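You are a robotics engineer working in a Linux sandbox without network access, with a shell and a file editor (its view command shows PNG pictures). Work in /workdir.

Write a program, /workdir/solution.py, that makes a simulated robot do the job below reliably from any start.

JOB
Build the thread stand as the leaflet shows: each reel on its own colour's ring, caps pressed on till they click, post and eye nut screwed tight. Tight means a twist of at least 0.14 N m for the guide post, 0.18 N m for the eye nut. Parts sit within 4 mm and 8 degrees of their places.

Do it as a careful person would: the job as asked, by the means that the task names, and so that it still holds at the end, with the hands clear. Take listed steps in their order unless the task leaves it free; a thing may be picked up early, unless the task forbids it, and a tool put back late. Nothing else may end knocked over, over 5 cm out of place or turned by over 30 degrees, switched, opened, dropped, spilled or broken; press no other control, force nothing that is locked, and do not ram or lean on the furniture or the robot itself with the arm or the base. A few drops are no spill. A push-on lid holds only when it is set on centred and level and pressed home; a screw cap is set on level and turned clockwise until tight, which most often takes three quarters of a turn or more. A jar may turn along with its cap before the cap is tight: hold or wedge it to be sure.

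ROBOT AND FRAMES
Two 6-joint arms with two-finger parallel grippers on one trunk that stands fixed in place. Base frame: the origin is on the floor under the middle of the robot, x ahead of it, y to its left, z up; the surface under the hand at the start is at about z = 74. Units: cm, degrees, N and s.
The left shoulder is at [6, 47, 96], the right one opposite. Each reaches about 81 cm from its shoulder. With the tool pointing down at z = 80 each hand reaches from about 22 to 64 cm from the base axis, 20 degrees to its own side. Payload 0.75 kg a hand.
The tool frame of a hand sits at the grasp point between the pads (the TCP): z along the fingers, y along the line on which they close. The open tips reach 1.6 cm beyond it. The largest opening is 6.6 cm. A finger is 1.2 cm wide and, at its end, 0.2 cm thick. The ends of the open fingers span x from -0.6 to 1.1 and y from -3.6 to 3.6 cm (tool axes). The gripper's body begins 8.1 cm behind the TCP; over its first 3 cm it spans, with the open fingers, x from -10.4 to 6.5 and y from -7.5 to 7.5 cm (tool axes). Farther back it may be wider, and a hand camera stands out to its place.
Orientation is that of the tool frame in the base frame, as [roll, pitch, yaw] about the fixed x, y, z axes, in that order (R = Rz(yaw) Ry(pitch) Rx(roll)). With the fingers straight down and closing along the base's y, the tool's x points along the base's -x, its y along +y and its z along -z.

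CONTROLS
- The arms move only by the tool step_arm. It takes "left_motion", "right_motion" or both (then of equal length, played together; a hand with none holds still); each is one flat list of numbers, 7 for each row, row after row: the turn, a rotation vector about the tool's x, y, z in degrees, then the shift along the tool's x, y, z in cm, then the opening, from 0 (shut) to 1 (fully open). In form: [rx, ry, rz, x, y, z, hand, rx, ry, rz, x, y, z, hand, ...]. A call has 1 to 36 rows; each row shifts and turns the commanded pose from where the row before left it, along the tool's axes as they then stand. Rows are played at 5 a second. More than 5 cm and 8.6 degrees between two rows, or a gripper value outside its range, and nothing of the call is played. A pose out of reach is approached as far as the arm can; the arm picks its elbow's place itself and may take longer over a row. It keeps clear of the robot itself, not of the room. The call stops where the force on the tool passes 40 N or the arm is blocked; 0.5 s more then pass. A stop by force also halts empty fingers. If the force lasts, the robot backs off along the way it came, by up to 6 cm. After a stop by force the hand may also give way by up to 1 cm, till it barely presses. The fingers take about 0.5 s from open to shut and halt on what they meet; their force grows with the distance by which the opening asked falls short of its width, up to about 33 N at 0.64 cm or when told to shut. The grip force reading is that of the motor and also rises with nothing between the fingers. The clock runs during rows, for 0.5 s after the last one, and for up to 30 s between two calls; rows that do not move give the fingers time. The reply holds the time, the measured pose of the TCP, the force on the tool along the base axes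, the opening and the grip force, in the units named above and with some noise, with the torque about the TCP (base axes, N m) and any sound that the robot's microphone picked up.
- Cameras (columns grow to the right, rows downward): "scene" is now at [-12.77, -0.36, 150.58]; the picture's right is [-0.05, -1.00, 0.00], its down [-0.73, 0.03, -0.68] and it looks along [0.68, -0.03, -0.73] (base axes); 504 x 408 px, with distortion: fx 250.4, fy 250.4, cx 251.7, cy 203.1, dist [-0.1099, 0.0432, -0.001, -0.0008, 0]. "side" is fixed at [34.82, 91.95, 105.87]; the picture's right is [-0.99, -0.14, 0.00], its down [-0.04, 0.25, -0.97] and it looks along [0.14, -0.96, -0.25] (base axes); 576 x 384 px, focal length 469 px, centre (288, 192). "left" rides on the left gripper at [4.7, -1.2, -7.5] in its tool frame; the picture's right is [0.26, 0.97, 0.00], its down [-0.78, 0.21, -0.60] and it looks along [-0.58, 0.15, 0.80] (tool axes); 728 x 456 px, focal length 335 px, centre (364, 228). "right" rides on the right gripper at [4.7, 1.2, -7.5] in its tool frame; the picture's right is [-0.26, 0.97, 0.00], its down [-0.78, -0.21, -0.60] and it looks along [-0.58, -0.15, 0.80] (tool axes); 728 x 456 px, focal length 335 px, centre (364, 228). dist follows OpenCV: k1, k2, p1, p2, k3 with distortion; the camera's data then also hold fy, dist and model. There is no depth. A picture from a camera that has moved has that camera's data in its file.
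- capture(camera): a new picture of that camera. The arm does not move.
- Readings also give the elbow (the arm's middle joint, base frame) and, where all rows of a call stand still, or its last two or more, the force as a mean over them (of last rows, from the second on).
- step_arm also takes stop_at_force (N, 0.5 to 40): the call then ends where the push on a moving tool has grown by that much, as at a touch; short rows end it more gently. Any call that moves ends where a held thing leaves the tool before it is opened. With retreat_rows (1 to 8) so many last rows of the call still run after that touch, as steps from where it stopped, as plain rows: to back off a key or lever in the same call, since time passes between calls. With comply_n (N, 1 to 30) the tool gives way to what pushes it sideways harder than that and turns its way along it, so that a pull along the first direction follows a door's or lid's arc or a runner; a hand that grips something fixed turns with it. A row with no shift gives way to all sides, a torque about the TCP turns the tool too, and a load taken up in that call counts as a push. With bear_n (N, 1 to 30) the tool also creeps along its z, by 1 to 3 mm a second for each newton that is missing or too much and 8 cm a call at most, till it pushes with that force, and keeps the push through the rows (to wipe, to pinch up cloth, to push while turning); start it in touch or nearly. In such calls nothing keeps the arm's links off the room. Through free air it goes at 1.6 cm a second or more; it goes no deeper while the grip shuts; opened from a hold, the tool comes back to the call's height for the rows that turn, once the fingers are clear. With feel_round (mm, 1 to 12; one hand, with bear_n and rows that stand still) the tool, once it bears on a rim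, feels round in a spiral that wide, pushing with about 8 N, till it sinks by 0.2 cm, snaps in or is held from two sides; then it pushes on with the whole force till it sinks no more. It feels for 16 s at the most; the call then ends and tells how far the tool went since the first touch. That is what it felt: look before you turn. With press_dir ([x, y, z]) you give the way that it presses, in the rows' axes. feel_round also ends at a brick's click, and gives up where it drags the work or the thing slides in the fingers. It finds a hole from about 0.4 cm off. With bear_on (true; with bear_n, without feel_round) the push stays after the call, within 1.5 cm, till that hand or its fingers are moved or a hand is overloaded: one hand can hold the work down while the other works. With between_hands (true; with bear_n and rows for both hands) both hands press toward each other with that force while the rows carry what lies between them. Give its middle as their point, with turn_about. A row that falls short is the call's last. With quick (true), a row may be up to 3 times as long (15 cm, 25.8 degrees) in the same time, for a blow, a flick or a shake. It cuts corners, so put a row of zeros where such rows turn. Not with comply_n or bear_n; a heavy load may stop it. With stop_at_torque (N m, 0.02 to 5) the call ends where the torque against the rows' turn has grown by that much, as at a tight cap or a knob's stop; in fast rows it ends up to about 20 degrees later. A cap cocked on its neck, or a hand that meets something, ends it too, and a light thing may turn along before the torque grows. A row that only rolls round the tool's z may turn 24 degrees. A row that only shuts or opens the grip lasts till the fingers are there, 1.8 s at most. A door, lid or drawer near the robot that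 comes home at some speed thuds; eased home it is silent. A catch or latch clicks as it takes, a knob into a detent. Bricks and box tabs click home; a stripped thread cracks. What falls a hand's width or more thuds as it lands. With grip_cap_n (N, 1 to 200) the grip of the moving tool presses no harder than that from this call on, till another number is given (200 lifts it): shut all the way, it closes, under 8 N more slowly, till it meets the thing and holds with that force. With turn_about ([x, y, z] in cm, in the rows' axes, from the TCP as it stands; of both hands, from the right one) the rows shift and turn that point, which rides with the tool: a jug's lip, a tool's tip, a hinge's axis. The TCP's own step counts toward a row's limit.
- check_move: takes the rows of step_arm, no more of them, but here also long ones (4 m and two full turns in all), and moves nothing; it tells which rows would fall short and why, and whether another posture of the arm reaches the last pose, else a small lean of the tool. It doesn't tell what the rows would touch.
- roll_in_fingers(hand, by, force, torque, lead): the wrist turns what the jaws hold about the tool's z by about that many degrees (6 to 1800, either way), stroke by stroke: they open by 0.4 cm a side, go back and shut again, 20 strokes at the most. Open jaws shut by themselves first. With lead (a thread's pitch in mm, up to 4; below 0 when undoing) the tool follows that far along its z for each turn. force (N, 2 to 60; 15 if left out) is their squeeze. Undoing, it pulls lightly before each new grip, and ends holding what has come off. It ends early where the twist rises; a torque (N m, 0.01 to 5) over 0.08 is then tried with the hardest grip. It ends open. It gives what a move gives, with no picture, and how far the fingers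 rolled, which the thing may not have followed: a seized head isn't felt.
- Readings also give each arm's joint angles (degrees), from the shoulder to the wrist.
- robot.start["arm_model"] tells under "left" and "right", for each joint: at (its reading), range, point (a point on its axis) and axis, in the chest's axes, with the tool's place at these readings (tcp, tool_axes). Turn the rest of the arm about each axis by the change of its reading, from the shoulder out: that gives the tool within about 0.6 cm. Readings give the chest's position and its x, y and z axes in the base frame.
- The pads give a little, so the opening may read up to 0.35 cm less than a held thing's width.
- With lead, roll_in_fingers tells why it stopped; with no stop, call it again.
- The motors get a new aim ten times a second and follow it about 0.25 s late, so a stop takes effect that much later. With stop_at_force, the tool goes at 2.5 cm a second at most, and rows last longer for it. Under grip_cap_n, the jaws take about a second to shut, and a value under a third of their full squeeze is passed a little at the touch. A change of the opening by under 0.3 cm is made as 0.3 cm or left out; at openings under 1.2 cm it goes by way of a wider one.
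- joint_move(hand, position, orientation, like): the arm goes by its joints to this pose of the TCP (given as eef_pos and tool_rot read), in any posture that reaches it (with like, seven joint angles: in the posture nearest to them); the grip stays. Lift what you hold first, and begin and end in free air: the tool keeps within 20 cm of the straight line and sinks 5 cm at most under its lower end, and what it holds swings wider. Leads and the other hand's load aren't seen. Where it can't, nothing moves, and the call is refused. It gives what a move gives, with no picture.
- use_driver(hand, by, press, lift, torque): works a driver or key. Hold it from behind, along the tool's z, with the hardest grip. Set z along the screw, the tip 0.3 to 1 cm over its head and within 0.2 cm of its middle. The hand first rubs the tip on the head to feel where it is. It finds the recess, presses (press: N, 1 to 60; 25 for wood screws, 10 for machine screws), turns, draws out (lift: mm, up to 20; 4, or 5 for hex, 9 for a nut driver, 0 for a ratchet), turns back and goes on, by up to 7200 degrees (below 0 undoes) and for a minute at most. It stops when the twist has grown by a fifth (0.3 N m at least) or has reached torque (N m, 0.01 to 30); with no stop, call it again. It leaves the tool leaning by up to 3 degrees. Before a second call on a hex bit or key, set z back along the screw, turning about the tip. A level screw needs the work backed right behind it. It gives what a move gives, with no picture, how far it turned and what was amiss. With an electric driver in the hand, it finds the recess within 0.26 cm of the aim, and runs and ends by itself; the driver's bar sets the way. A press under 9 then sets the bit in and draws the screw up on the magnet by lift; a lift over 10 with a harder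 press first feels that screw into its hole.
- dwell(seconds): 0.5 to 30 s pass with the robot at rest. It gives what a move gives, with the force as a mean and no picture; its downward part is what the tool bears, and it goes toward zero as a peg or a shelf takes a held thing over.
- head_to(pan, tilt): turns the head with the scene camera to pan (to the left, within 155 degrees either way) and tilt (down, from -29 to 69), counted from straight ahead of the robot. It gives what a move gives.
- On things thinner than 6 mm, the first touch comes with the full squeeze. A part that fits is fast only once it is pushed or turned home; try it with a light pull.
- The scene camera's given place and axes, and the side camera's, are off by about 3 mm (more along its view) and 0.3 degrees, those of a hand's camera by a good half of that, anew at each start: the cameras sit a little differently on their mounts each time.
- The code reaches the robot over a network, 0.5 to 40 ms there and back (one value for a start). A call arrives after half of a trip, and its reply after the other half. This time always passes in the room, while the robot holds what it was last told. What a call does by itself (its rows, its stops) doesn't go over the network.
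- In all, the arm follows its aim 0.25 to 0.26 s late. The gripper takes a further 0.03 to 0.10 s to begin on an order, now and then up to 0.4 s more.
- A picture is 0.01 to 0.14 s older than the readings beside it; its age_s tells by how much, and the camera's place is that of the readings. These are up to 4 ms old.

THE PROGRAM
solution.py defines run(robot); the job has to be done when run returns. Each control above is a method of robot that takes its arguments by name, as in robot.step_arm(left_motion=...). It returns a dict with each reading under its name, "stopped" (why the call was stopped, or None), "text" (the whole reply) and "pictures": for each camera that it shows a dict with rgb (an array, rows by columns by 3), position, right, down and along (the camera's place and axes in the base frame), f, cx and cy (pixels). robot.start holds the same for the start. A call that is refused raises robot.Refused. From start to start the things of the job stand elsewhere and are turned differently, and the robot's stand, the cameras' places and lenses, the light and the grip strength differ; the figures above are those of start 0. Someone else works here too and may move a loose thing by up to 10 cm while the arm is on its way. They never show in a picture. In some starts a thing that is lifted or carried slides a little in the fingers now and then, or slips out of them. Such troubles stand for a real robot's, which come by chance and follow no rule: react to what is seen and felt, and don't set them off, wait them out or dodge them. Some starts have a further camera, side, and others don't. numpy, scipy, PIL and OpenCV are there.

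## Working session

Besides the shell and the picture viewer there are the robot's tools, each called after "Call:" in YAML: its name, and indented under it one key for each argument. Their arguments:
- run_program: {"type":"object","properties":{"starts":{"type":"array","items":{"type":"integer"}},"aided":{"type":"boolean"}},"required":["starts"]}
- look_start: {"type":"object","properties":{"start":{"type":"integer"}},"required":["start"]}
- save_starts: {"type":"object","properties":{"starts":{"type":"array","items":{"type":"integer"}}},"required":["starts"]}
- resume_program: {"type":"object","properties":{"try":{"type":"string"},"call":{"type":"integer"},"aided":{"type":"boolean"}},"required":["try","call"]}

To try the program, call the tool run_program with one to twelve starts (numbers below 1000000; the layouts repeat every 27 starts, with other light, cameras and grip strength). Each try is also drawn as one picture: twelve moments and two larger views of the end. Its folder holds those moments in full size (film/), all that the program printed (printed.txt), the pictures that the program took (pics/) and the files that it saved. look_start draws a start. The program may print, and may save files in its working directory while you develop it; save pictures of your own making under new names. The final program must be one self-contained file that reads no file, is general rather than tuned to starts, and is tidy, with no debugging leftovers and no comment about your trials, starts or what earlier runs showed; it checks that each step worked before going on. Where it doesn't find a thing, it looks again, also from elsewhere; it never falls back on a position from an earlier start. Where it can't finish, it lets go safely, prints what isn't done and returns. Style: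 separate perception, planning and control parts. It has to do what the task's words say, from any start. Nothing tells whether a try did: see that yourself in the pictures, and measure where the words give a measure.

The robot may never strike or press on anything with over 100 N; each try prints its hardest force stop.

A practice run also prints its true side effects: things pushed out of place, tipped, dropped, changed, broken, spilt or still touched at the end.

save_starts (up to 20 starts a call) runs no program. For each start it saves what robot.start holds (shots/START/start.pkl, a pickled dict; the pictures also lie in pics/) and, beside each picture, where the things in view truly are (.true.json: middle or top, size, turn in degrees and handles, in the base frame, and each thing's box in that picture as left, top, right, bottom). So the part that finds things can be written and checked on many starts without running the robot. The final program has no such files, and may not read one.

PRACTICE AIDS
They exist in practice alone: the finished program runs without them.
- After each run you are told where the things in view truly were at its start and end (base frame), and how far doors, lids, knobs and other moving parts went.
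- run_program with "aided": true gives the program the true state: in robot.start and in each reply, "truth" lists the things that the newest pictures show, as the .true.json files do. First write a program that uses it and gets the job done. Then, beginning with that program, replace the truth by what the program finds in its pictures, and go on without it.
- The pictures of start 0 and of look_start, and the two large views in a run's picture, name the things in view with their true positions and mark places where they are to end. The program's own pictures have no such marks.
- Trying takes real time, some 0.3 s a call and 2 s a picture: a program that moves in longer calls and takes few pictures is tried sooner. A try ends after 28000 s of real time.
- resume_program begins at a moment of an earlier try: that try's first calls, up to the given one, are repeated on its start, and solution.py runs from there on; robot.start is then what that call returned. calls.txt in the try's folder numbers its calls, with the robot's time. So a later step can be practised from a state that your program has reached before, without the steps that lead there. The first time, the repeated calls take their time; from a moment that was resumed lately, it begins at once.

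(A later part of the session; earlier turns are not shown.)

Call:
run_program:
  starts: [0,18,4]
  aided: true

```text
start 0: the program ran to its end; ended at 2269 s after 850 calls; force stops 0; side effects: none; picture: runs/012_start0/film.png
truly, at the start (base frame, cm): thread stand base middle [47.5, 2.5, 77.2], turned -90.0 degrees; spindle middle [51.5, 31.5, 79.4], turned -90.0 degrees; teal silk reel middle [40.9, -11.1, 76.5], turned -2.0 degrees; spindle middle [51.5, 26.5, 79.4], turned -90.0 degrees; silver silk reel middle [55.5, 31.4, 76.5], turned -2.0 degrees; spindle middle [51.5, 21.5, 79.4], turned -90.0 degrees; blue silk reel middle [38.4, 36.9, 76.5], turned 69.0 degrees; spindle middle [51.5, 16.5, 79.4], turned -90.0 degrees; green silk reel middle [31.0, -12.7, 76.5], turned -3.0 degrees; tension disc middle [55.4, -21.7, 75.5], turned -169.0 degrees; reel cap middle [46.6, 24.1, 75.7], turned 33.0 degrees; reel cap middle [38.1, 41.8, 74.6], turned -128.0 degrees; reel cap middle [57.9, -26.7, 75.7], turned 164.0 degrees; reel cap middle [46.2, -25.9, 75.7], turned 78.0 degrees; guide post middle [51.5, -11.5, 82.7], turned -90.0 degrees; eye nut middle [51.9, -31.7, 76.4], turned -133.0 degrees
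truly, at the end (base frame, cm): thread stand base middle [36.9, -3.7, 77.2], turned -88.0 degrees; spindle middle [41.0, 0.7, 81.0], turned -114.0 degrees; teal silk reel middle [33.2, 14.8, 78.0], turned -139.0 degrees; spindle middle [41.2, -7.8, 81.0], turned -133.0 degrees; silver silk reel middle [55.5, 31.4, 76.5], turned -168.0 degrees; spindle middle [51.5, 21.5, 79.4], turned -90.0 degrees; blue silk reel middle [41.2, -7.7, 81.2], turned 152.0 degrees; spindle middle [51.5, 16.5, 79.4], turned -90.0 degrees; green silk reel middle [41.0, 0.6, 81.2], turned 170.0 degrees; tension disc middle [55.4, -21.7, 75.5], turned -169.0 degrees; reel cap middle [46.6, 24.1, 75.7], turned 33.0 degrees; reel cap middle [41.0, 0.7, 84.9], turned -34.0 degrees; reel cap middle [57.9, -26.7, 75.7], turned 164.0 degrees; reel cap middle [41.2, -7.8, 84.9], turned 105.0 degrees; guide post middle [53.2, -10.0, 82.6], turned -89.0 degrees; eye nut middle [52.1, -31.8, 76.4], turned -44.0 degrees
ssing ['post']
#751 t1960 study [29.00 0.00 76.10] 2 missing ['post']
#756 t1981 study [41.50 -15.00 76.10] 2 missing ['post']
#760 t1996 study [54.00 15.00 76.10] 2 missing ['post']
#764 t2009 study [66.50 30.00 76.10] 2 missing ['post']
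#770 t2030 study [54.00 -15.00 76.10] 2 missing ['post']
#774 t2039 study [29.00 -15.00 76.10] 2 missing ['post']
#778 t2053 study [54.00 0.00 76.10] 2 missing ['post']
#782 t2067 study [29.00 15.00 76.10] 2 missing ['post']
#787 t2087 study [41.50 15.00 76.10] 2 missing ['post']
      follow_up nut True [-0.11 -0.37 -0.27]
#791 t2099 study [54.00 -30.00 76.10] 2 missing ['post']
#795 t2110 study [29.00 -30.00 76.10] 2 missing ['post']
#799 t2127 study [29.00 -45.00 76.10] 2 missing ['post']
#804 t2142 study [29.00 30.00 76.10] 2 missing ['post']
#808 t2155 study [29.00 45.00 76.10] 2 missing ['post']
#812 t2165 study [41.50 30.00 76.10] 2 missing ['post']
#817 t2185 study [66.50 -30.00 76.10] 2 missing ['post']
#821 t2197 study [66.50 -45.00 76.10] 2 missing ['post']
#825 t2205 study [54.00 -45.00 76.10] 2 missing ['post']
#829 t2212 study [41.50 -45.00 76.10] 2 missing ['post']
      follow_up nut True [0.15 0.33 0.25]
#833 t2220 study [41.50 -30.00 76.10] 2 missing ['post']
#837 t2232 study [41.50 0.00 76.10] 2 missing ['post']
#842 t2247 study [41.50 45.00 76.10] 2 missing ['post']
#846 t2256 study [54.00 45.00 76.10] 2 missing ['post']
#850 t2268 study [66.50 45.00 76.10] 2 missing ['post']
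Traceback (most recent call last):
  File "solution.py", line 32, in run
    if w.install(seat): break
       ~~~~~~~~~^^^^^^
  File "/workdir/src/r_build.py", line 77, in install
    ready = self.carry(parts, seat)
  File "/workdir/src/q_work.py", line 82, in carry
    relay = Relay(self.chains, self.bench, part, seat, avoid)
  File "/workdir/src/i_grasp.py", line 108, in __init__
    self.ahead = np.array([seat_stances(chain, self.room, seat, self.holds)[0] if seat
                           ~~~~~~~~~~~~^^^^^^^^^^^^^^^^^^^^^^^^^^^^^^^^^^^^
  File "/workdir/src/i_grasp.py", line 66, in seat_stances
    part = seat.filled()
  File "/workdir/src/c_shapes.py", line 297, in filled
    return Part(self.shape, self.mouth() + (self.shape.length / 2 - self.depth + lift) * UP, UP, self.kind)
                            ~~~~~~~~~~^^
  File "/workdir/src/c_shapes.py", line 293, in mouth
    return self.host.part.along(self.host.shape.length)
           ^^^^^^^^^^^^^^^^^^^^
AttributeError: 'NoneType' object has no attribute 'along'
t 2268.5

start 18: the program ran to its end; ended at 802 s after 477 calls; force stops 0; side effects: none; picture: runs/012_start18/film.png
truly, at the start (base frame, cm): thread stand base middle [52.5, -2.5, 77.2], turned -90.0 degrees; spindle middle [56.5, 26.5, 79.4], turned -90.0 degrees; teal silk reel middle [36.7, -17.9, 76.5], turned -2.0 degrees; spindle middle [56.5, 21.5, 79.4], turned -90.0 degrees; silver silk reel middle [61.9, 28.5, 76.5], turned -3.0 degrees; spindle middle [56.5, 16.5, 79.4], turned -90.0 degrees; blue silk reel middle [37.8, 38.7, 75.4], turned -70.0 degrees; spindle middle [56.5, 11.5, 79.4], turned -90.0 degrees; green silk reel middle [43.0, -23.9, 76.5], turned -3.0 degrees; tension disc middle [56.5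, -23.5, 75.5], turned -90.0 degrees; reel cap middle [50.3, 10.7, 75.7], turned -173.0 degrees; reel cap middle [42.0, 26.4, 75.7], turned -40.0 degrees; reel cap middle [41.0, -35.1, 75.7], turned 16.0 degrees; reel cap middle [56.2, -41.2, 74.6], turned 85.0 degrees; guide post middle [56.5, -16.5, 82.7], turned -90.0 degrees; eye nut middle [53.7, -35.8, 76.4], turned -5.0 degrees
truly, at the end (base frame, cm): thread stand base middle [41.2, -6.1, 77.2], turned -90.0 degrees; spindle middle [45.4, -1.9, 81.0], turned -125.0 degrees; teal silk reel middle [36.7, -17.9, 76.5], turned -176.0 degrees; spindle middle [56.5, 21.5, 79.4], turned -90.0 degrees; silver silk reel middle [61.9, 28.5, 76.5], turned -176.0 degrees; spindle middle [56.5, 16.5, 79.4], turned -90.0 degrees; blue silk reel middle [45.4, -10.2, 81.2], turned -90.0 degrees; spindle middle [45.3, -10.3, 81.0], turned -136.0 degrees; green silk reel middle [45.4, -1.9, 81.2], turned 160.0 degrees; tension disc middle [41.2, -6.1, 92.7], turned -55.0 degrees; reel cap middle [50.3, 10.7, 75.7], turned -173.0 degrees; reel cap middle [42.0, 26.4, 75.7], turned -40.0 degrees; reel cap middle [45.4, -1.9, 84.9], turned 81.0 degrees; reel cap middle [45.3, -10.3, 84.9], turned 112.0 degrees; guide post middle [41.2, -6.1, 86.4], turned 127.0 degrees; eye nut middle [52.8, -28.3, 76.7], turned 102.0 degrees
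0.13 t 0.03 z -0.35 F [-4.7 -4.3 -0.1]
     bear r 0.03 t -0.02 z -0.48 F [-2.7 -5.4  1.5]
DUMP 400
      start [0.03 -0.00 -0.47] j6 2 lag 0.0 M [0.12, -0.34, -0.04] [-1.2 -0.9 -5.6] 2.49
      turn 40 [0.09 0.00 -0.49] j6 44 lag 0.9 M [-0.1, 0.01, 0.12] [-5.4 -7.8 -3.3] 2.49
      turn 80 [0.15 -0.05 -0.50] j6 86 lag 0.6 M [-0.24, 0.18, 0.13] [-4.6 -7.2 -2.3] 2.49
      turn 120 [0.02 -0.05 -0.51] j6 125 lag 0.5 M [0.0, -0.2, 0.15] [ -8.9 -11.9  -2.2] 2.49
      turn 160 [0.03 -0.08 -0.53] j6 163 lag 0.5 M [-0.15, -0.01, 0.11] [-6.4 -7.3 -1.1] 2.49
      pull [-0.17 -0.24 -0.50] j6 163 lag -0.3 M [0.1, -0.3, -0.02] [-11.2 -13.9 -15.9] 2.49
      back [-0.05 -0.11 -0.52] j6 163 lag 0.4 M [-0.13, 0.17, 0.01] [10.7 11.8  1.4] 2.49
   #409 roll_in_fingers the arm has no room for the strokes ['fingers rolled: 3.0', 'strokes: 3', 'stopped: the arm has no room for the strokes']
      roll [-0.02 -0.38 -0.37] j6 175 lag 0.0 M [0.07, 0.0, 0.06] [-6.5 -6.3  0.1] 2.46
      follow_up post True [-0.05 -0.13 0.40]
    seen True [-0.05 -0.13 0.40] 0.1
#413 t700 take disc right [56.25 -23.34 75.48] [0.00 0.00 1.00] lean 0 pitch 0 hold [0.35 0.00 1.25]
      in hand moved [-0.01 0.02 -0.10] 0.8 deg sup 0.66
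    held [0.33 0.02 1.12] 1 w 3.48
    #433 hover arc-miss r 0.03 t -0.02 h 0.31 shift [0.00 0.00]   peck r -0.15 t -0.05 z -0.59 F [-6.8 -8.8 -2.2]
     bear r -0.13 t -0.03 z -1.28 F [-7.9 -8.9  4.7]
    seen True [-0.01 -0.12 0.32] 0.4
#441 t738 take nut right [53.41 -35.63 76.37] [0.96 -0.27 0.05] lean 34 pitch 54 hold [-0.14 0.00 0.75]
      in hand moved [0.02 -0.03 0.37] 4.2 deg sup 0.66
    held [-0.06 -0.03 0.84] 50 w 2.37
#453 set_down [49.75 -29.86 76.65] [0.00 0.00 1.00] lean 50
      in hand moved [0.17 0.04 -0.54] 1.3 deg sup 0.59
      follow_up nut False [-0.25 0.18 -0.12]
      follow_up nut True [0.40 -0.09 -1.15]
#465 t780 study [52.23 -28.01 78.30] 2 missing []
    left [52.63 -28.09 77.15] [0.00 0.00 1.00]
#465 t780 take nut right [52.63 -28.09 77.15] [0.00 0.00 1.00] lean 0 pitch 0 hold [0.35 0.00 0.30]
      follow_up nut False [-0.00 0.00 -0.20]
      follow_up nut True [-0.17 -0.11 -0.72]
#473 t795 study [52.63 -28.09 77.15] 2 missing []
TROUBLE the nut wasn't where it had been
#473 t795 take nut right [52.49 -28.29 76.40] [0.00 0.00 1.00] lean 0 pitch 0 hold [0.35 0.00 0.50]
      follow_up nut True [0.40 0.22 -0.97]
TROUBLE the nut lies otherwise than planned for
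TROUBLE no hand can get at the nut
TROUBLE no hand can get at the nut
t 801.8

start 4: the program ran to its end; ended at 505 s after 308 calls; force stops 1, the hardest at 40 N; side effects: creel cap3 is still touched; picture: runs/012_start4/film.png
truly, at the start (base frame, cm): thread stand base middle [49.2, -4.0, 77.2], turned 5.0 degrees; spindle middle [51.5, 21.5, 79.4], turned -90.0 degrees; teal silk reel middle [41.2, -17.9, 76.5], turned 5.0 degrees; spindle middle [51.5, 16.5, 79.4], turned -90.0 degrees; silver silk reel middle [31.0, 16.9, 76.5], turned 4.0 degrees; spindle middle [51.5, 11.5, 79.4], turned -90.0 degrees; blue silk reel middle [42.6, 30.7, 75.4], turned -150.0 degrees; spindle middle [51.5, 6.5, 79.4], turned -90.0 degrees; green silk reel middle [41.2, -37.2, 76.5], turned 4.0 degrees; tension disc middle [57.3, -32.2, 75.5], turned -68.0 degrees; reel cap middle [33.0, 5.5, 75.7], turned -89.0 degrees; reel cap middle [32.3, 22.0, 75.7], turned 61.0 degrees; reel cap middle [28.6, -20.6, 75.1], turned 79.0 degrees; reel cap middle [47.2, -37.0, 75.7], turned -113.0 degrees; guide post middle [51.5, -21.5, 82.7], turned -90.0 degrees; eye nut middle [51.7, -40.5, 76.4], turned 155.0 degrees
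truly, at the end (base frame, cm): thread stand base middle [38.1, -4.8, 77.2], turned -1.0 degrees; spindle middle [34.0, -0.6, 81.0], turned -104.0 degrees; teal silk reel middle [41.2, -17.9, 76.5], turned 176.0 degrees; spindle middle [42.4, -0.7, 81.0], turned -106.0 degrees; silver silk reel middle [31.0, 16.9, 76.5], turned 176.0 degrees; spindle middle [51.5, 11.5, 79.4], turned -90.0 degrees; blue silk reel middle [42.3, -0.7, 81.2], turned -112.0 degrees; spindle middle [51.5, 6.5, 79.4], turned -90.0 degrees; green silk reel middle [33.9, -0.6, 81.2], turned 147.0 degrees; tension disc middle [57.3, -32.2, 75.5], turned -68.0 degrees; reel cap middle [33.0, 5.5, 75.7], turned -89.0 degrees; reel cap middle [32.3, 22.0, 75.7], turned 61.0 degrees; reel cap middle [28.5, -20.6, 75.1], turned 79.0 degrees; reel cap middle [34.0, -0.7, 84.9], turned -54.0 degrees; guide post middle [51.5, -21.5, 82.7], turned -90.0 degrees; eye nut middle [51.7, -40.5, 76.4], turned 161.0 degrees
 0.75
    held [1.16 -0.00 1.97] -132 w 2.64
    #243 hover arc-miss r 0.05 t -0.04 h 0.49 shift [0.00 0.00]   peck r 0.09 t 0.01 z -0.50 F [-0.7 -5.4  1.5]
     bear r 0.16 t 0.04 z -6.69 F [ -2.9 -11.8   2.1]
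    seen True [0.07 0.15 0.08] 0.3
#256 t419 take blue left [42.61 30.66 75.23] [-0.50 0.87 0.00] lean 42 pitch 48 hold [1.32 0.00 1.97]
    held [1.38 -0.04 1.92] 47 w 2.66
    #276 hover arc-miss r -0.05 t -0.02 h 0.52 shift [0.00 0.00]   peck r -0.18 t 0.04 z -0.69 F [-2.7  3.7  0.8]
     bear r -0.17 t 0.03 z -6.81 F [-6.4  6.6  1.4]
    seen True [0.01 -0.19 -0.04] 1.2
#290 t471 take cap right [47.31 -37.06 75.61] [0.00 0.00 1.00] lean 0 pitch 0 hold [0.35 0.00 1.27]
    held [0.36 -0.01 1.16] -4 w 2.44
      in hand moved [0.11 0.05 -0.23] 18.4 deg sup 0.64
   #308 step_arm stopped in row 3 (right hand): the force on the tool passed its limit at 40 N (the readings are from after the stop); the commanded pose is now the measured one ['heard: snap', 'stops so far: 1, the hardest at 40 N', 'stopped in row 3 (right hand): the force on the tool passed its limit at 40 N (the readings are from after the stop); the commanded pose is now the measured one']
TROUBLE the right hand stopped: stopped in row 3 (right hand): the force on the tool passed its limit at 40 N (the readings are from after the stop); the commanded pose is now the measured one
Traceback (most recent call last):
  File "solution.py", line 32, in run
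    if w.install(seat): break
       ~~~~~~~~~^^^^^^
  File "/workdir/src/r_build.py", line 79, in install
    self.insert(ready[0], seat, ready[1])
    ~~~~~~~~~~~^^^^^^^^^^^^^^^^^^^^^^^^^^
  File "/workdir/src/r_build.py", line 58, in insert
    tip, R = self.enter(hand, seat, q)
             ~~~~~~~~~~^^^^^^^^^^^^^^^
  File "/workdir/src/r_build.py", line 47, in enter
    hand.trim(p, R, tip(), 0.15 if seat.shape is REEL else 0.05, 0.22, dip)
    ~~~~~~~~~^^^^^^^^^^^^^^^^^^^^^^^^^^^^^^^^^^^^^^^^^^^^^^^^^^^^^^^^^^^^^^
  File "/workdir/src/m_hand.py", line 143, in trim
    self.play([self.goal + self.sag + self.FRICTION * way], 1)
    ~~~~~~~~~^^^^^^^^^^^^^^^^^^^^^^^^^^^^^^^^^^^^^^^^^^^^^^^^^
  File "/workdir/src/m_hand.py", line 88, in play
    raise Trouble(f"the {self.side} hand stopped: {reply['stopped'] or 'out of reach'}")
<run_path>.Trouble: the right hand stopped: stopped in row 3 (right hand): the force on the tool passed its limit at 40 N (the readings are from after the stop); the commanded pose is now the measured one
t 505.1
```

```bash
cd /workdir; cut -c1-200 runs/012_start0/printed.txt | head -95
```

```text
#50 t132 study [51.84 -32.13 76.10] 2 missing ['green', 'blue', 'silver', 'teal', 'cap']
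#54 t149 study [40.49 -11.54 76.10] 2 missing ['blue', 'cap']
#59 t173 study [55.67 20.40 76.10] 2 missing ['blue', 'cap']
#63 t184 study [38.61 36.71 76.10] 2 missing []
#63 t184 surveyed [('cap', [58.0, -27.1, 75.5], 0), ('disc', [55.5, -22.1, 75.4], 0), ('cap', [46.2, -26.2, 75.6], 0), ('nut', [52.0, -32.0, 76.2], 92), ('teal', [41.1, -11.4, 76.3], 90), ('green', [3
#63 t184 take teal right [41.06 -11.42 76.30] [0.17 0.99 0.00] lean 42 pitch -132 hold [1.32 0.00 1.97]
      in hand moved [-0.04 0.03 -0.08] 1.1 deg sup 0.74
    held [1.21 0.03 1.91] -130 w 2.65
#72 set_down [33.32 14.71 78.00] [-0.00 -0.00 -1.00] lean 49
    left [33.65 14.59 77.89] [-0.00 -0.00 -1.00]
#81 t222 take green right [31.06 -12.95 76.29] [0.38 0.92 -0.04] lean 2 pitch 90 hold [1.65 0.00 1.10]
      in hand moved [0.10 0.06 -0.06] 0.6 deg sup 0.76
    held [1.72 0.06 1.02] 90 w 2.65
#90 set_down [38.09 -28.32 76.44] [0.87 0.50 0.00] lean 0
    left [37.74 -27.92 76.38] [0.88 0.48 0.00]
#98 t246 take silver right [41.06 -11.42 76.29] [0.17 0.99 0.00] lean 36 pitch 126 hold [-0.70 0.00 1.86]
      follow_up silver False [-0.05 -0.11 0.32]
      follow_up silver False [0.18 -0.04 0.17]
#104 t266 study [41.06 -11.42 76.29] 2 missing ['silver']
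TROUBLE the reel wasn't where it had been
#104 t266 haul [47.74 2.10 78.30] ['[37.00 2.10 78.30]', '[37.00 -4.00 78.30]']
    base [37.15 -3.93 78.30]
DUMP 137
#137 t313 take spindle left [51.90 31.11 79.34] [0.00 0.00 1.00] lean 5 pitch 6 hold [0.26 0.00 0.25]
      follow_up spindle True [-0.11 0.00 0.41]
      in hand moved [-0.01 0.07 -0.04] 0.4 deg sup 0.74
    held [0.24 0.07 0.24] 4 w 1.29
    #159 hover arc-miss r -0.07 t 0.06 h 0.58 shift [0.00 0.00]   peck r -0.07 t 0.07 z -0.28 F [-5.3  6.2  1.3]
     bear r -0.07 t 0.07 z -1.37 F [-3.1  5.7 12.9]
    seen True [-0.03 0.07 0.23] 0.6
#171 t359 take spindle left [51.88 26.11 79.34] [0.00 0.00 1.00] lean 24 pitch 24 hold [0.41 0.00 1.24]
      in hand moved [0.07 0.07 -0.00] 1.1 deg sup 0.80
    held [0.42 0.07 1.26] 22 w 1.29
    #192 hover arc-miss r 0.05 t -0.09 h 0.44 shift [0.00 0.00]   peck r -0.03 t 0.07 z -0.44 F [-7.2 10.3  1.2]
     bear r -0.09 t 0.11 z -1.40 F [-3.9  5.9 16. ]
    seen True [-0.03 0.01 0.11] 0.5
#204 t400 take green right [37.74 -27.92 76.38] [0.88 0.48 0.00] lean 42 pitch 48 hold [0.35 0.00 1.10]
      in hand moved [-0.07 0.04 -0.03] 0.7 deg sup 0.72
    held [0.36 0.04 1.00] 48 w 2.65
    #222 hover arc-miss r 0.11 t -0.08 h 0.21 shift [0.00 0.00]   peck r 0.07 t -0.10 z -0.41 F [-0.1 -0.8  2.1]
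     bear r 0.00 t -0.08 z -6.91 F [ 3.4 10.2 -1.1]
    seen True [0.27 -0.10 -0.06] 2.0
#237 t447 take blue left [38.93 36.60 76.46] [-0.98 -0.19 -0.00] lean 41 pitch -132 hold [1.32 0.00 1.97]
      in hand moved [0.02 0.06 0.05] 1.3 deg sup 0.70
    held [1.36 0.06 1.91] -131 w 2.67
    #255 hover arc-miss r 0.03 t 0.06 h 0.55 shift [0.00 0.00]   peck r -0.02 t 0.09 z -0.53 F [-1.   2.9  1.3]
     bear r -0.06 t -0.05 z -6.77 F [-0.4 -1.   1.1]
    seen True [0.01 0.02 0.01] 0.6
#269 t492 take cap left [38.68 41.48 74.67] [0.00 0.00 1.00] lean 5 pitch 6 hold [0.37 0.00 1.27]
      in hand moved [-0.06 0.09 0.16] 7.1 deg sup 0.70
    held [0.39 0.09 1.49] 0 w 2.42
    #288 hover arc-miss r -0.06 t 0.01 h 0.35 shift [0.00 0.00]   peck r -0.09 t 0.02 z -0.25 F [-9.2 12.9 -1.6]
   #296 step_arm None ['heard: snap']
     bear r -0.13 t 0.02 z -1.04 F [ 1.1 -2.8 13.2]
    seen True [0.01 -0.11 0.06] 3.9
#300 t538 take cap right [46.21 -26.20 75.56] [0.00 0.00 1.00] lean 0 pitch 0 hold [0.35 0.00 1.27]
    held [0.47 0.04 1.30] -5 w 2.44
    #323 hover arc-miss r 0.05 t 0.04 h 0.46 shift [0.00 0.00]   peck r -0.01 t -0.02 z -0.59 F [-3.6 -3.2  0.6]
   #329 step_arm None ['heard: snap']
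     bear r 0.06 t -0.13 z -0.96 F [ 0.6  0.2 14.5]
    seen True [-0.12 -0.12 0.31] 6.8
#333 t583 take post right [51.64 -11.92 82.82] [0.00 0.00 1.00] lean 0 pitch 0 hold [0.35 0.00 5.00]
      follow_up post False [0.14 0.03 -0.11]
      follow_up post False [-0.12 0.22 0.33]
#339 t601 study [51.64 -11.92 82.82] 2 missing ['silver', 'post']
TROUBLE the post wasn't where it had been
#345 t622 study [54.44 31.03 76.10] 2 missing ['post']
#349 t629 study [43.01 22.41 76.10] 2 missing ['post']
#353 t647 study [32.79 -15.88 76.10] 2 missing ['post']
#357 t666 study [66.50 15.00 76.10] 2 missing ['post']
#361 t682 study [29.00 0.00 76.10] 2 missing ['post']
#365 t706 study [41.50 -15.00 76.10] 2 missing ['post']
#369 t724 study [54.00 15.00 76.10] 2 missing ['post']
#373 t738 study [66.50 30.00 76.10] 2 missing ['post']
#379 t762 study [54.00 -15.00 76.10] 2 missing ['post']
#383 t777 study [29.00 -15.00 76.10] 2 missing ['post']
#387 t797 study [54.00 0.00 76.10] 2 missing ['post']
#391 t814 study [29.00 15.00 76.10] 2 missing ['post']
#396 t837 study [41.50 15.00 76.10] 2 missing ['post']
#400 t852 study [54.00 -30.00 76.10] 2 missing ['post']
#404 t866 study [29.00 -30.00 76.10] 2 missing ['post']
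#408 t884 study [29.00 -45.00 76.10] 2 missing ['post']
#413 t899 study [29.00 30.00 76.10] 2 missing ['post']
#417 t912 study [29.00 45.00 76.10] 2 missing ['post']
#421 t923 study [41.50 30.00 76.10] 2 missing ['post']
#426 t944 study [66.50 -30.00 76.10] 2 missing ['post']
#430 t955 study [66.50 -45.00 76.10] 2 missing ['post']
#434 t963 study [54.00 -45.00 76.10] 2 missing ['post']
#438 t971 study [41.50 -45.00 76.10] 2 missing ['post']
#442 t979 study [41.50 -30.00 76.10] 2 missing ['post']
#446 t990 study [41.50 0.00 76.10] 2 missing ['post']
#451 t1003 study [41.50 45.00 76.10] 2 missing ['post']
#455 t1012 study [54.00 45.00 76.10] 2 missing ['post']
#459 t1022 study [66.50 45.00 76.10] 2 missing ['post']
#465 t1037 study [42.97 21.83 76.10] 2 missing ['post']
```

```bash
cd /workdir; ls runs/012_start*/*.jpg; cut -c1-170 runs/012_start18/printed.txt | grep -v study | sed -n 1,62p
```

```text
runs/012_start0/sheet0.jpg
runs/012_start18/sheet0.jpg
runs/012_start18/sheet1.jpg
runs/012_start4/sheet0.jpg
      follow_up nut False [0.02 -0.04 -0.45]
      follow_up cap True [0.69 -0.32 -0.78]
#83 t250 surveyed [('cap', [40.7, -35.0, 75.7], 0), ('disc', [56.3, -23.3, 75.5], 0), ('cap', [56.1, -41.2, 74.5], 28), ('nut', [53.4, -35.6, 76.4], 87), ('cap', [56.0, -
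#83 t250 haul [52.21 -2.37 78.30] ['[41.00 -2.37 78.30]', '[41.00 -6.00 78.30]']
    base [40.93 -5.86 78.30]
DUMP 114
#114 t304 take spindle left [56.22 26.65 79.33] [0.00 0.00 1.00] lean 17 pitch 18 hold [0.09 0.00 0.29]
      in hand moved [0.15 0.03 -0.06] 3.4 deg sup 0.71
    held [0.16 0.03 0.19] 14 w 1.29
      in hand moved [0.06 -0.01 -0.08] 0.8 deg sup 0.74
    #136 hover arc-miss r -0.02 t 0.01 h 0.38 shift [0.00 0.00]   peck r 0.08 t 0.02 z -0.05 F [-8.5 12.1  1.6]
    #146 hover arc-miss r 0.08 t -0.05 h 0.93 shift [0.00 0.00]   peck r 0.25 t -0.00 z 0.07 F [-9.4 11.3  3.2]
    #156 hover arc-miss r 0.26 t 0.01 h 0.89 shift [0.11 0.02]   peck r 0.56 t 0.11 z 0.10 F [-9.2 12.6  0.8]
    #166 hover arc-miss r -0.14 t -0.00 h 0.59 shift [-0.11 -0.02]   peck r -0.06 t -0.02 z -0.21 F [-7.9 10.3  1.6]
     bear r -0.12 t -0.00 z -1.41 F [-1.5  2.   9.1]
    seen True [-0.08 0.04 0.12] 0.7
#179 t377 take spindle left [56.23 11.65 79.32] [0.00 0.00 1.00] lean 36 pitch 36 hold [1.08 0.00 2.11]
    held [1.07 0.03 2.06] 35 w 1.29
    #199 hover arc-miss r 0.22 t 0.06 h 1.04 shift [0.00 0.00]   peck r 0.61 t 0.08 z 0.02 F [-5.2  7.3  2.7]
      in hand moved [-0.03 0.01 0.07] 0.7 deg sup 0.75
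    #209 hover arc-miss r 0.16 t 0.00 h 0.81 shift [0.00 0.00]   peck r 0.19 t 0.01 z -0.15 F [-8.  11.2  1.4]
    #215 hover arc-miss r 0.07 t -0.01 h 0.37 shift [0.11 0.01]   peck r 0.09 t -0.01 z 0.11 F [-8.8 10.8  1. ]
    #225 hover arc-miss r -0.05 t 0.06 h 0.49 shift [-0.11 -0.01]   peck r 0.03 t -0.02 z -0.17 F [-4.6  5.7  2.6]
      in hand moved [-0.03 0.01 0.07] 0.2 deg sup 0.74
    #234 hover arc-miss r 0.02 t 0.07 h 0.43 shift [-0.01 0.11]   peck r 0.05 t -0.01 z -0.46 F [-7.5  9.8  1.5]
     bear r -0.08 t 0.04 z -1.52 F [-1.8  2.8 13.3]
    seen True [-0.03 0.06 -0.03] 0.4
#245 t447 take green right [42.75 -23.84 76.30] [0.59 0.81 0.00] lean 42 pitch -132 hold [1.32 0.00 1.97]
      in hand moved [-0.07 0.02 -0.04] 0.5 deg sup 0.73
    held [1.33 0.02 1.92] -131 w 2.64
    #260 hover arc-miss r -0.09 t -0.10 h 0.24 shift [0.00 0.00]   peck r -0.33 t -0.18 z -0.70 F [-3.  -6.2  1.9]
     bear r -0.25 t 0.02 z -6.82 F [ 6.6 12.4 -1.2]
    seen True [0.05 -0.17 -0.03] 0.1
#273 t491 take blue left [37.42 38.85 75.34] [0.94 0.35 0.00] lean 41 pitch 48 hold [1.32 0.00 1.97]
    held [1.37 0.01 1.95] 48 w 2.67
    #292 hover arc-miss r -0.06 t -0.02 h 0.20 shift [0.00 0.00]   peck r -0.15 t 0.05 z -0.46 F [-4.9 11.   1.1]
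     bear r 0.12 t -0.03 z -3.65 F [-2.1  4.8  2.5]
    seen True [0.13 0.01 -0.11] 0.5
#302 t533 take cap right [40.67 -35.00 75.65] [0.00 0.00 1.00] lean 12 pitch 12 hold [0.38 0.00 1.26]
      in hand moved [-0.05 0.02 0.07] 0.9 deg sup 0.62
    held [0.26 0.02 1.43] 11 w 2.37
    #322 hover arc-miss r 0.00 t 0.00 h 0.27 shift [0.00 0.00]   peck r -0.23 t -0.14 z -0.74 F [-9.4 -9.7 -1. ]
   #328 step_arm None ['heard: snap']
     bear r -0.45 t -0.23 z -1.00 F [ 6.   7.9 15. ]
    seen True [-0.02 0.02 -0.11] 5.4
#332 t577 take cap right [55.95 -41.11 74.47] [0.00 0.00 1.00] lean 0 pitch 0 hold [0.35 0.00 1.27]
      in hand moved [-0.04 0.02 0.07] 1.5 deg sup 0.69
    held [0.30 0.02 1.42] 1 w 2.37
    #351 hover arc-miss r -0.23 t -0.09 h 0.73 shift [0.00 0.00]   peck r -0.30 t -0.07 z -0.58 F [-8.8 -8.2  0.7]
   #356 step_arm None ['heard: snap']
     bear r -0.09 t -0.13 z -0.90 F [-4.6 -4.4 11.5]
    seen True [-0.08 -0.06 0.09] 2.8
#360 t614 take post right [56.24 -16.35 82.65] [0.00 0.00 1.00] lean 5 pitch 6 hold [0.76 0.00 4.98]
      in hand moved [-0.11 -0.04 0.14] 0.7 deg sup 0.59
    held [0.82 -0.04 5.44] 6 w 2.49
      in hand moved [0.12 0.04 -0.20] 0.6 deg sup 0.62
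      in hand moved [-0.00 0.00 -0.01] 0.1 deg sup 0.53
    #382 hover arc-miss r -0.49 t 0.00 h 0.34 shift [0.00 0.00]   peck r -0.37 t -0.02 z 0.07 F [-3.6 -4.5  1.1]
    #387 hover arc-miss r 0.02 t -0.03 h 0.44 shift [0.00 0.00]   peck r 0.14 t 0.02 z 0.03 F [-1.1 -1.   2.5]
    #397 hover arc-miss r 0.11 t -0.05 h 0.32 shift [0.11 -0.02]   peck r -0.13 t 0.03 z -0.35 F [-4.7 -4.3 -0.1]
     bear r 0.03 t -0.02 z -0.48 F [-2.7 -5.4  1.5]
DUMP 400
```

View /workdir/runs/012_start18/sheet0.jpg

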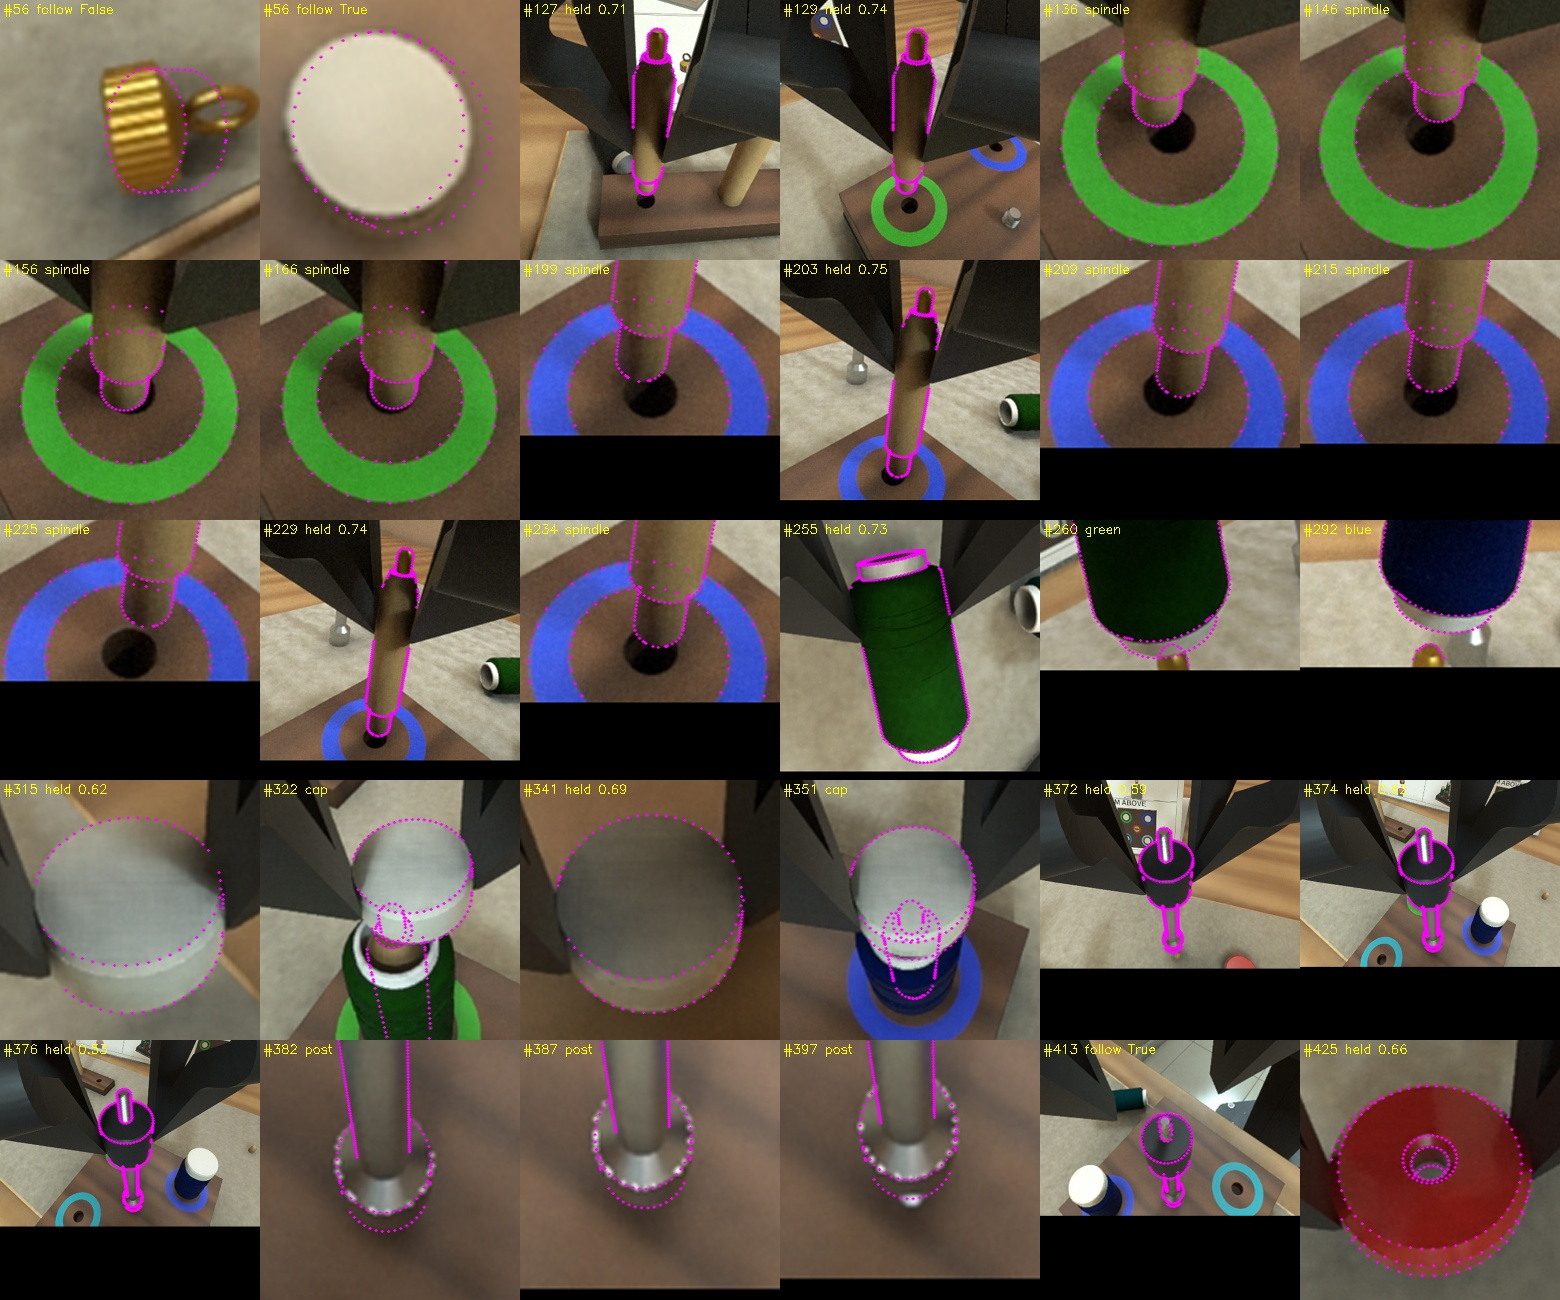

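```bash
cd /workdir; ls; wc -l src/*.py dev/*.py
```

```text
dev
pics
runs
shots
solution.py
src
start0
view
    20 src/a_head.py
   154 src/b_kin.py
   344 src/c_shapes.py
   115 src/e_view.py
   152 src/f_find.py
   188 src/g_loose.py
   114 src/h_plan.py
   198 src/i_grasp.py
   207 src/m_hand.py
   210 src/p_job.py
   146 src/q_work.py
    80 src/r_build.py
   140 dev/b_kin_old.py
    20 dev/cal1.py
    33 dev/cal2.py
    54 dev/cal3.py
    37 dev/cal4.py
     9 dev/crops.py
    24 dev/data.py
    17 dev/draw.py
    52 dev/exp.py
    21 dev/fing.py
    76 dev/harness.py
    35 dev/kin.py
     5 dev/lib.py
   125 dev/m_hand_old.py
    20 dev/mosaic.py
    49 dev/p1.py
    14 dev/prof.py
    58 dev/prof2.py
    33 dev/rig.py
    75 dev/ringfit.py
    30 dev/t1.py
    14 dev/t2.py
     9 dev/t3.py
    35 dev/t4.py
     7 dev/t5.py
    19 dev/t6.py
     8 dev/t7.py
    15 dev/t8.py
    16 dev/top.py
  2978 total
```

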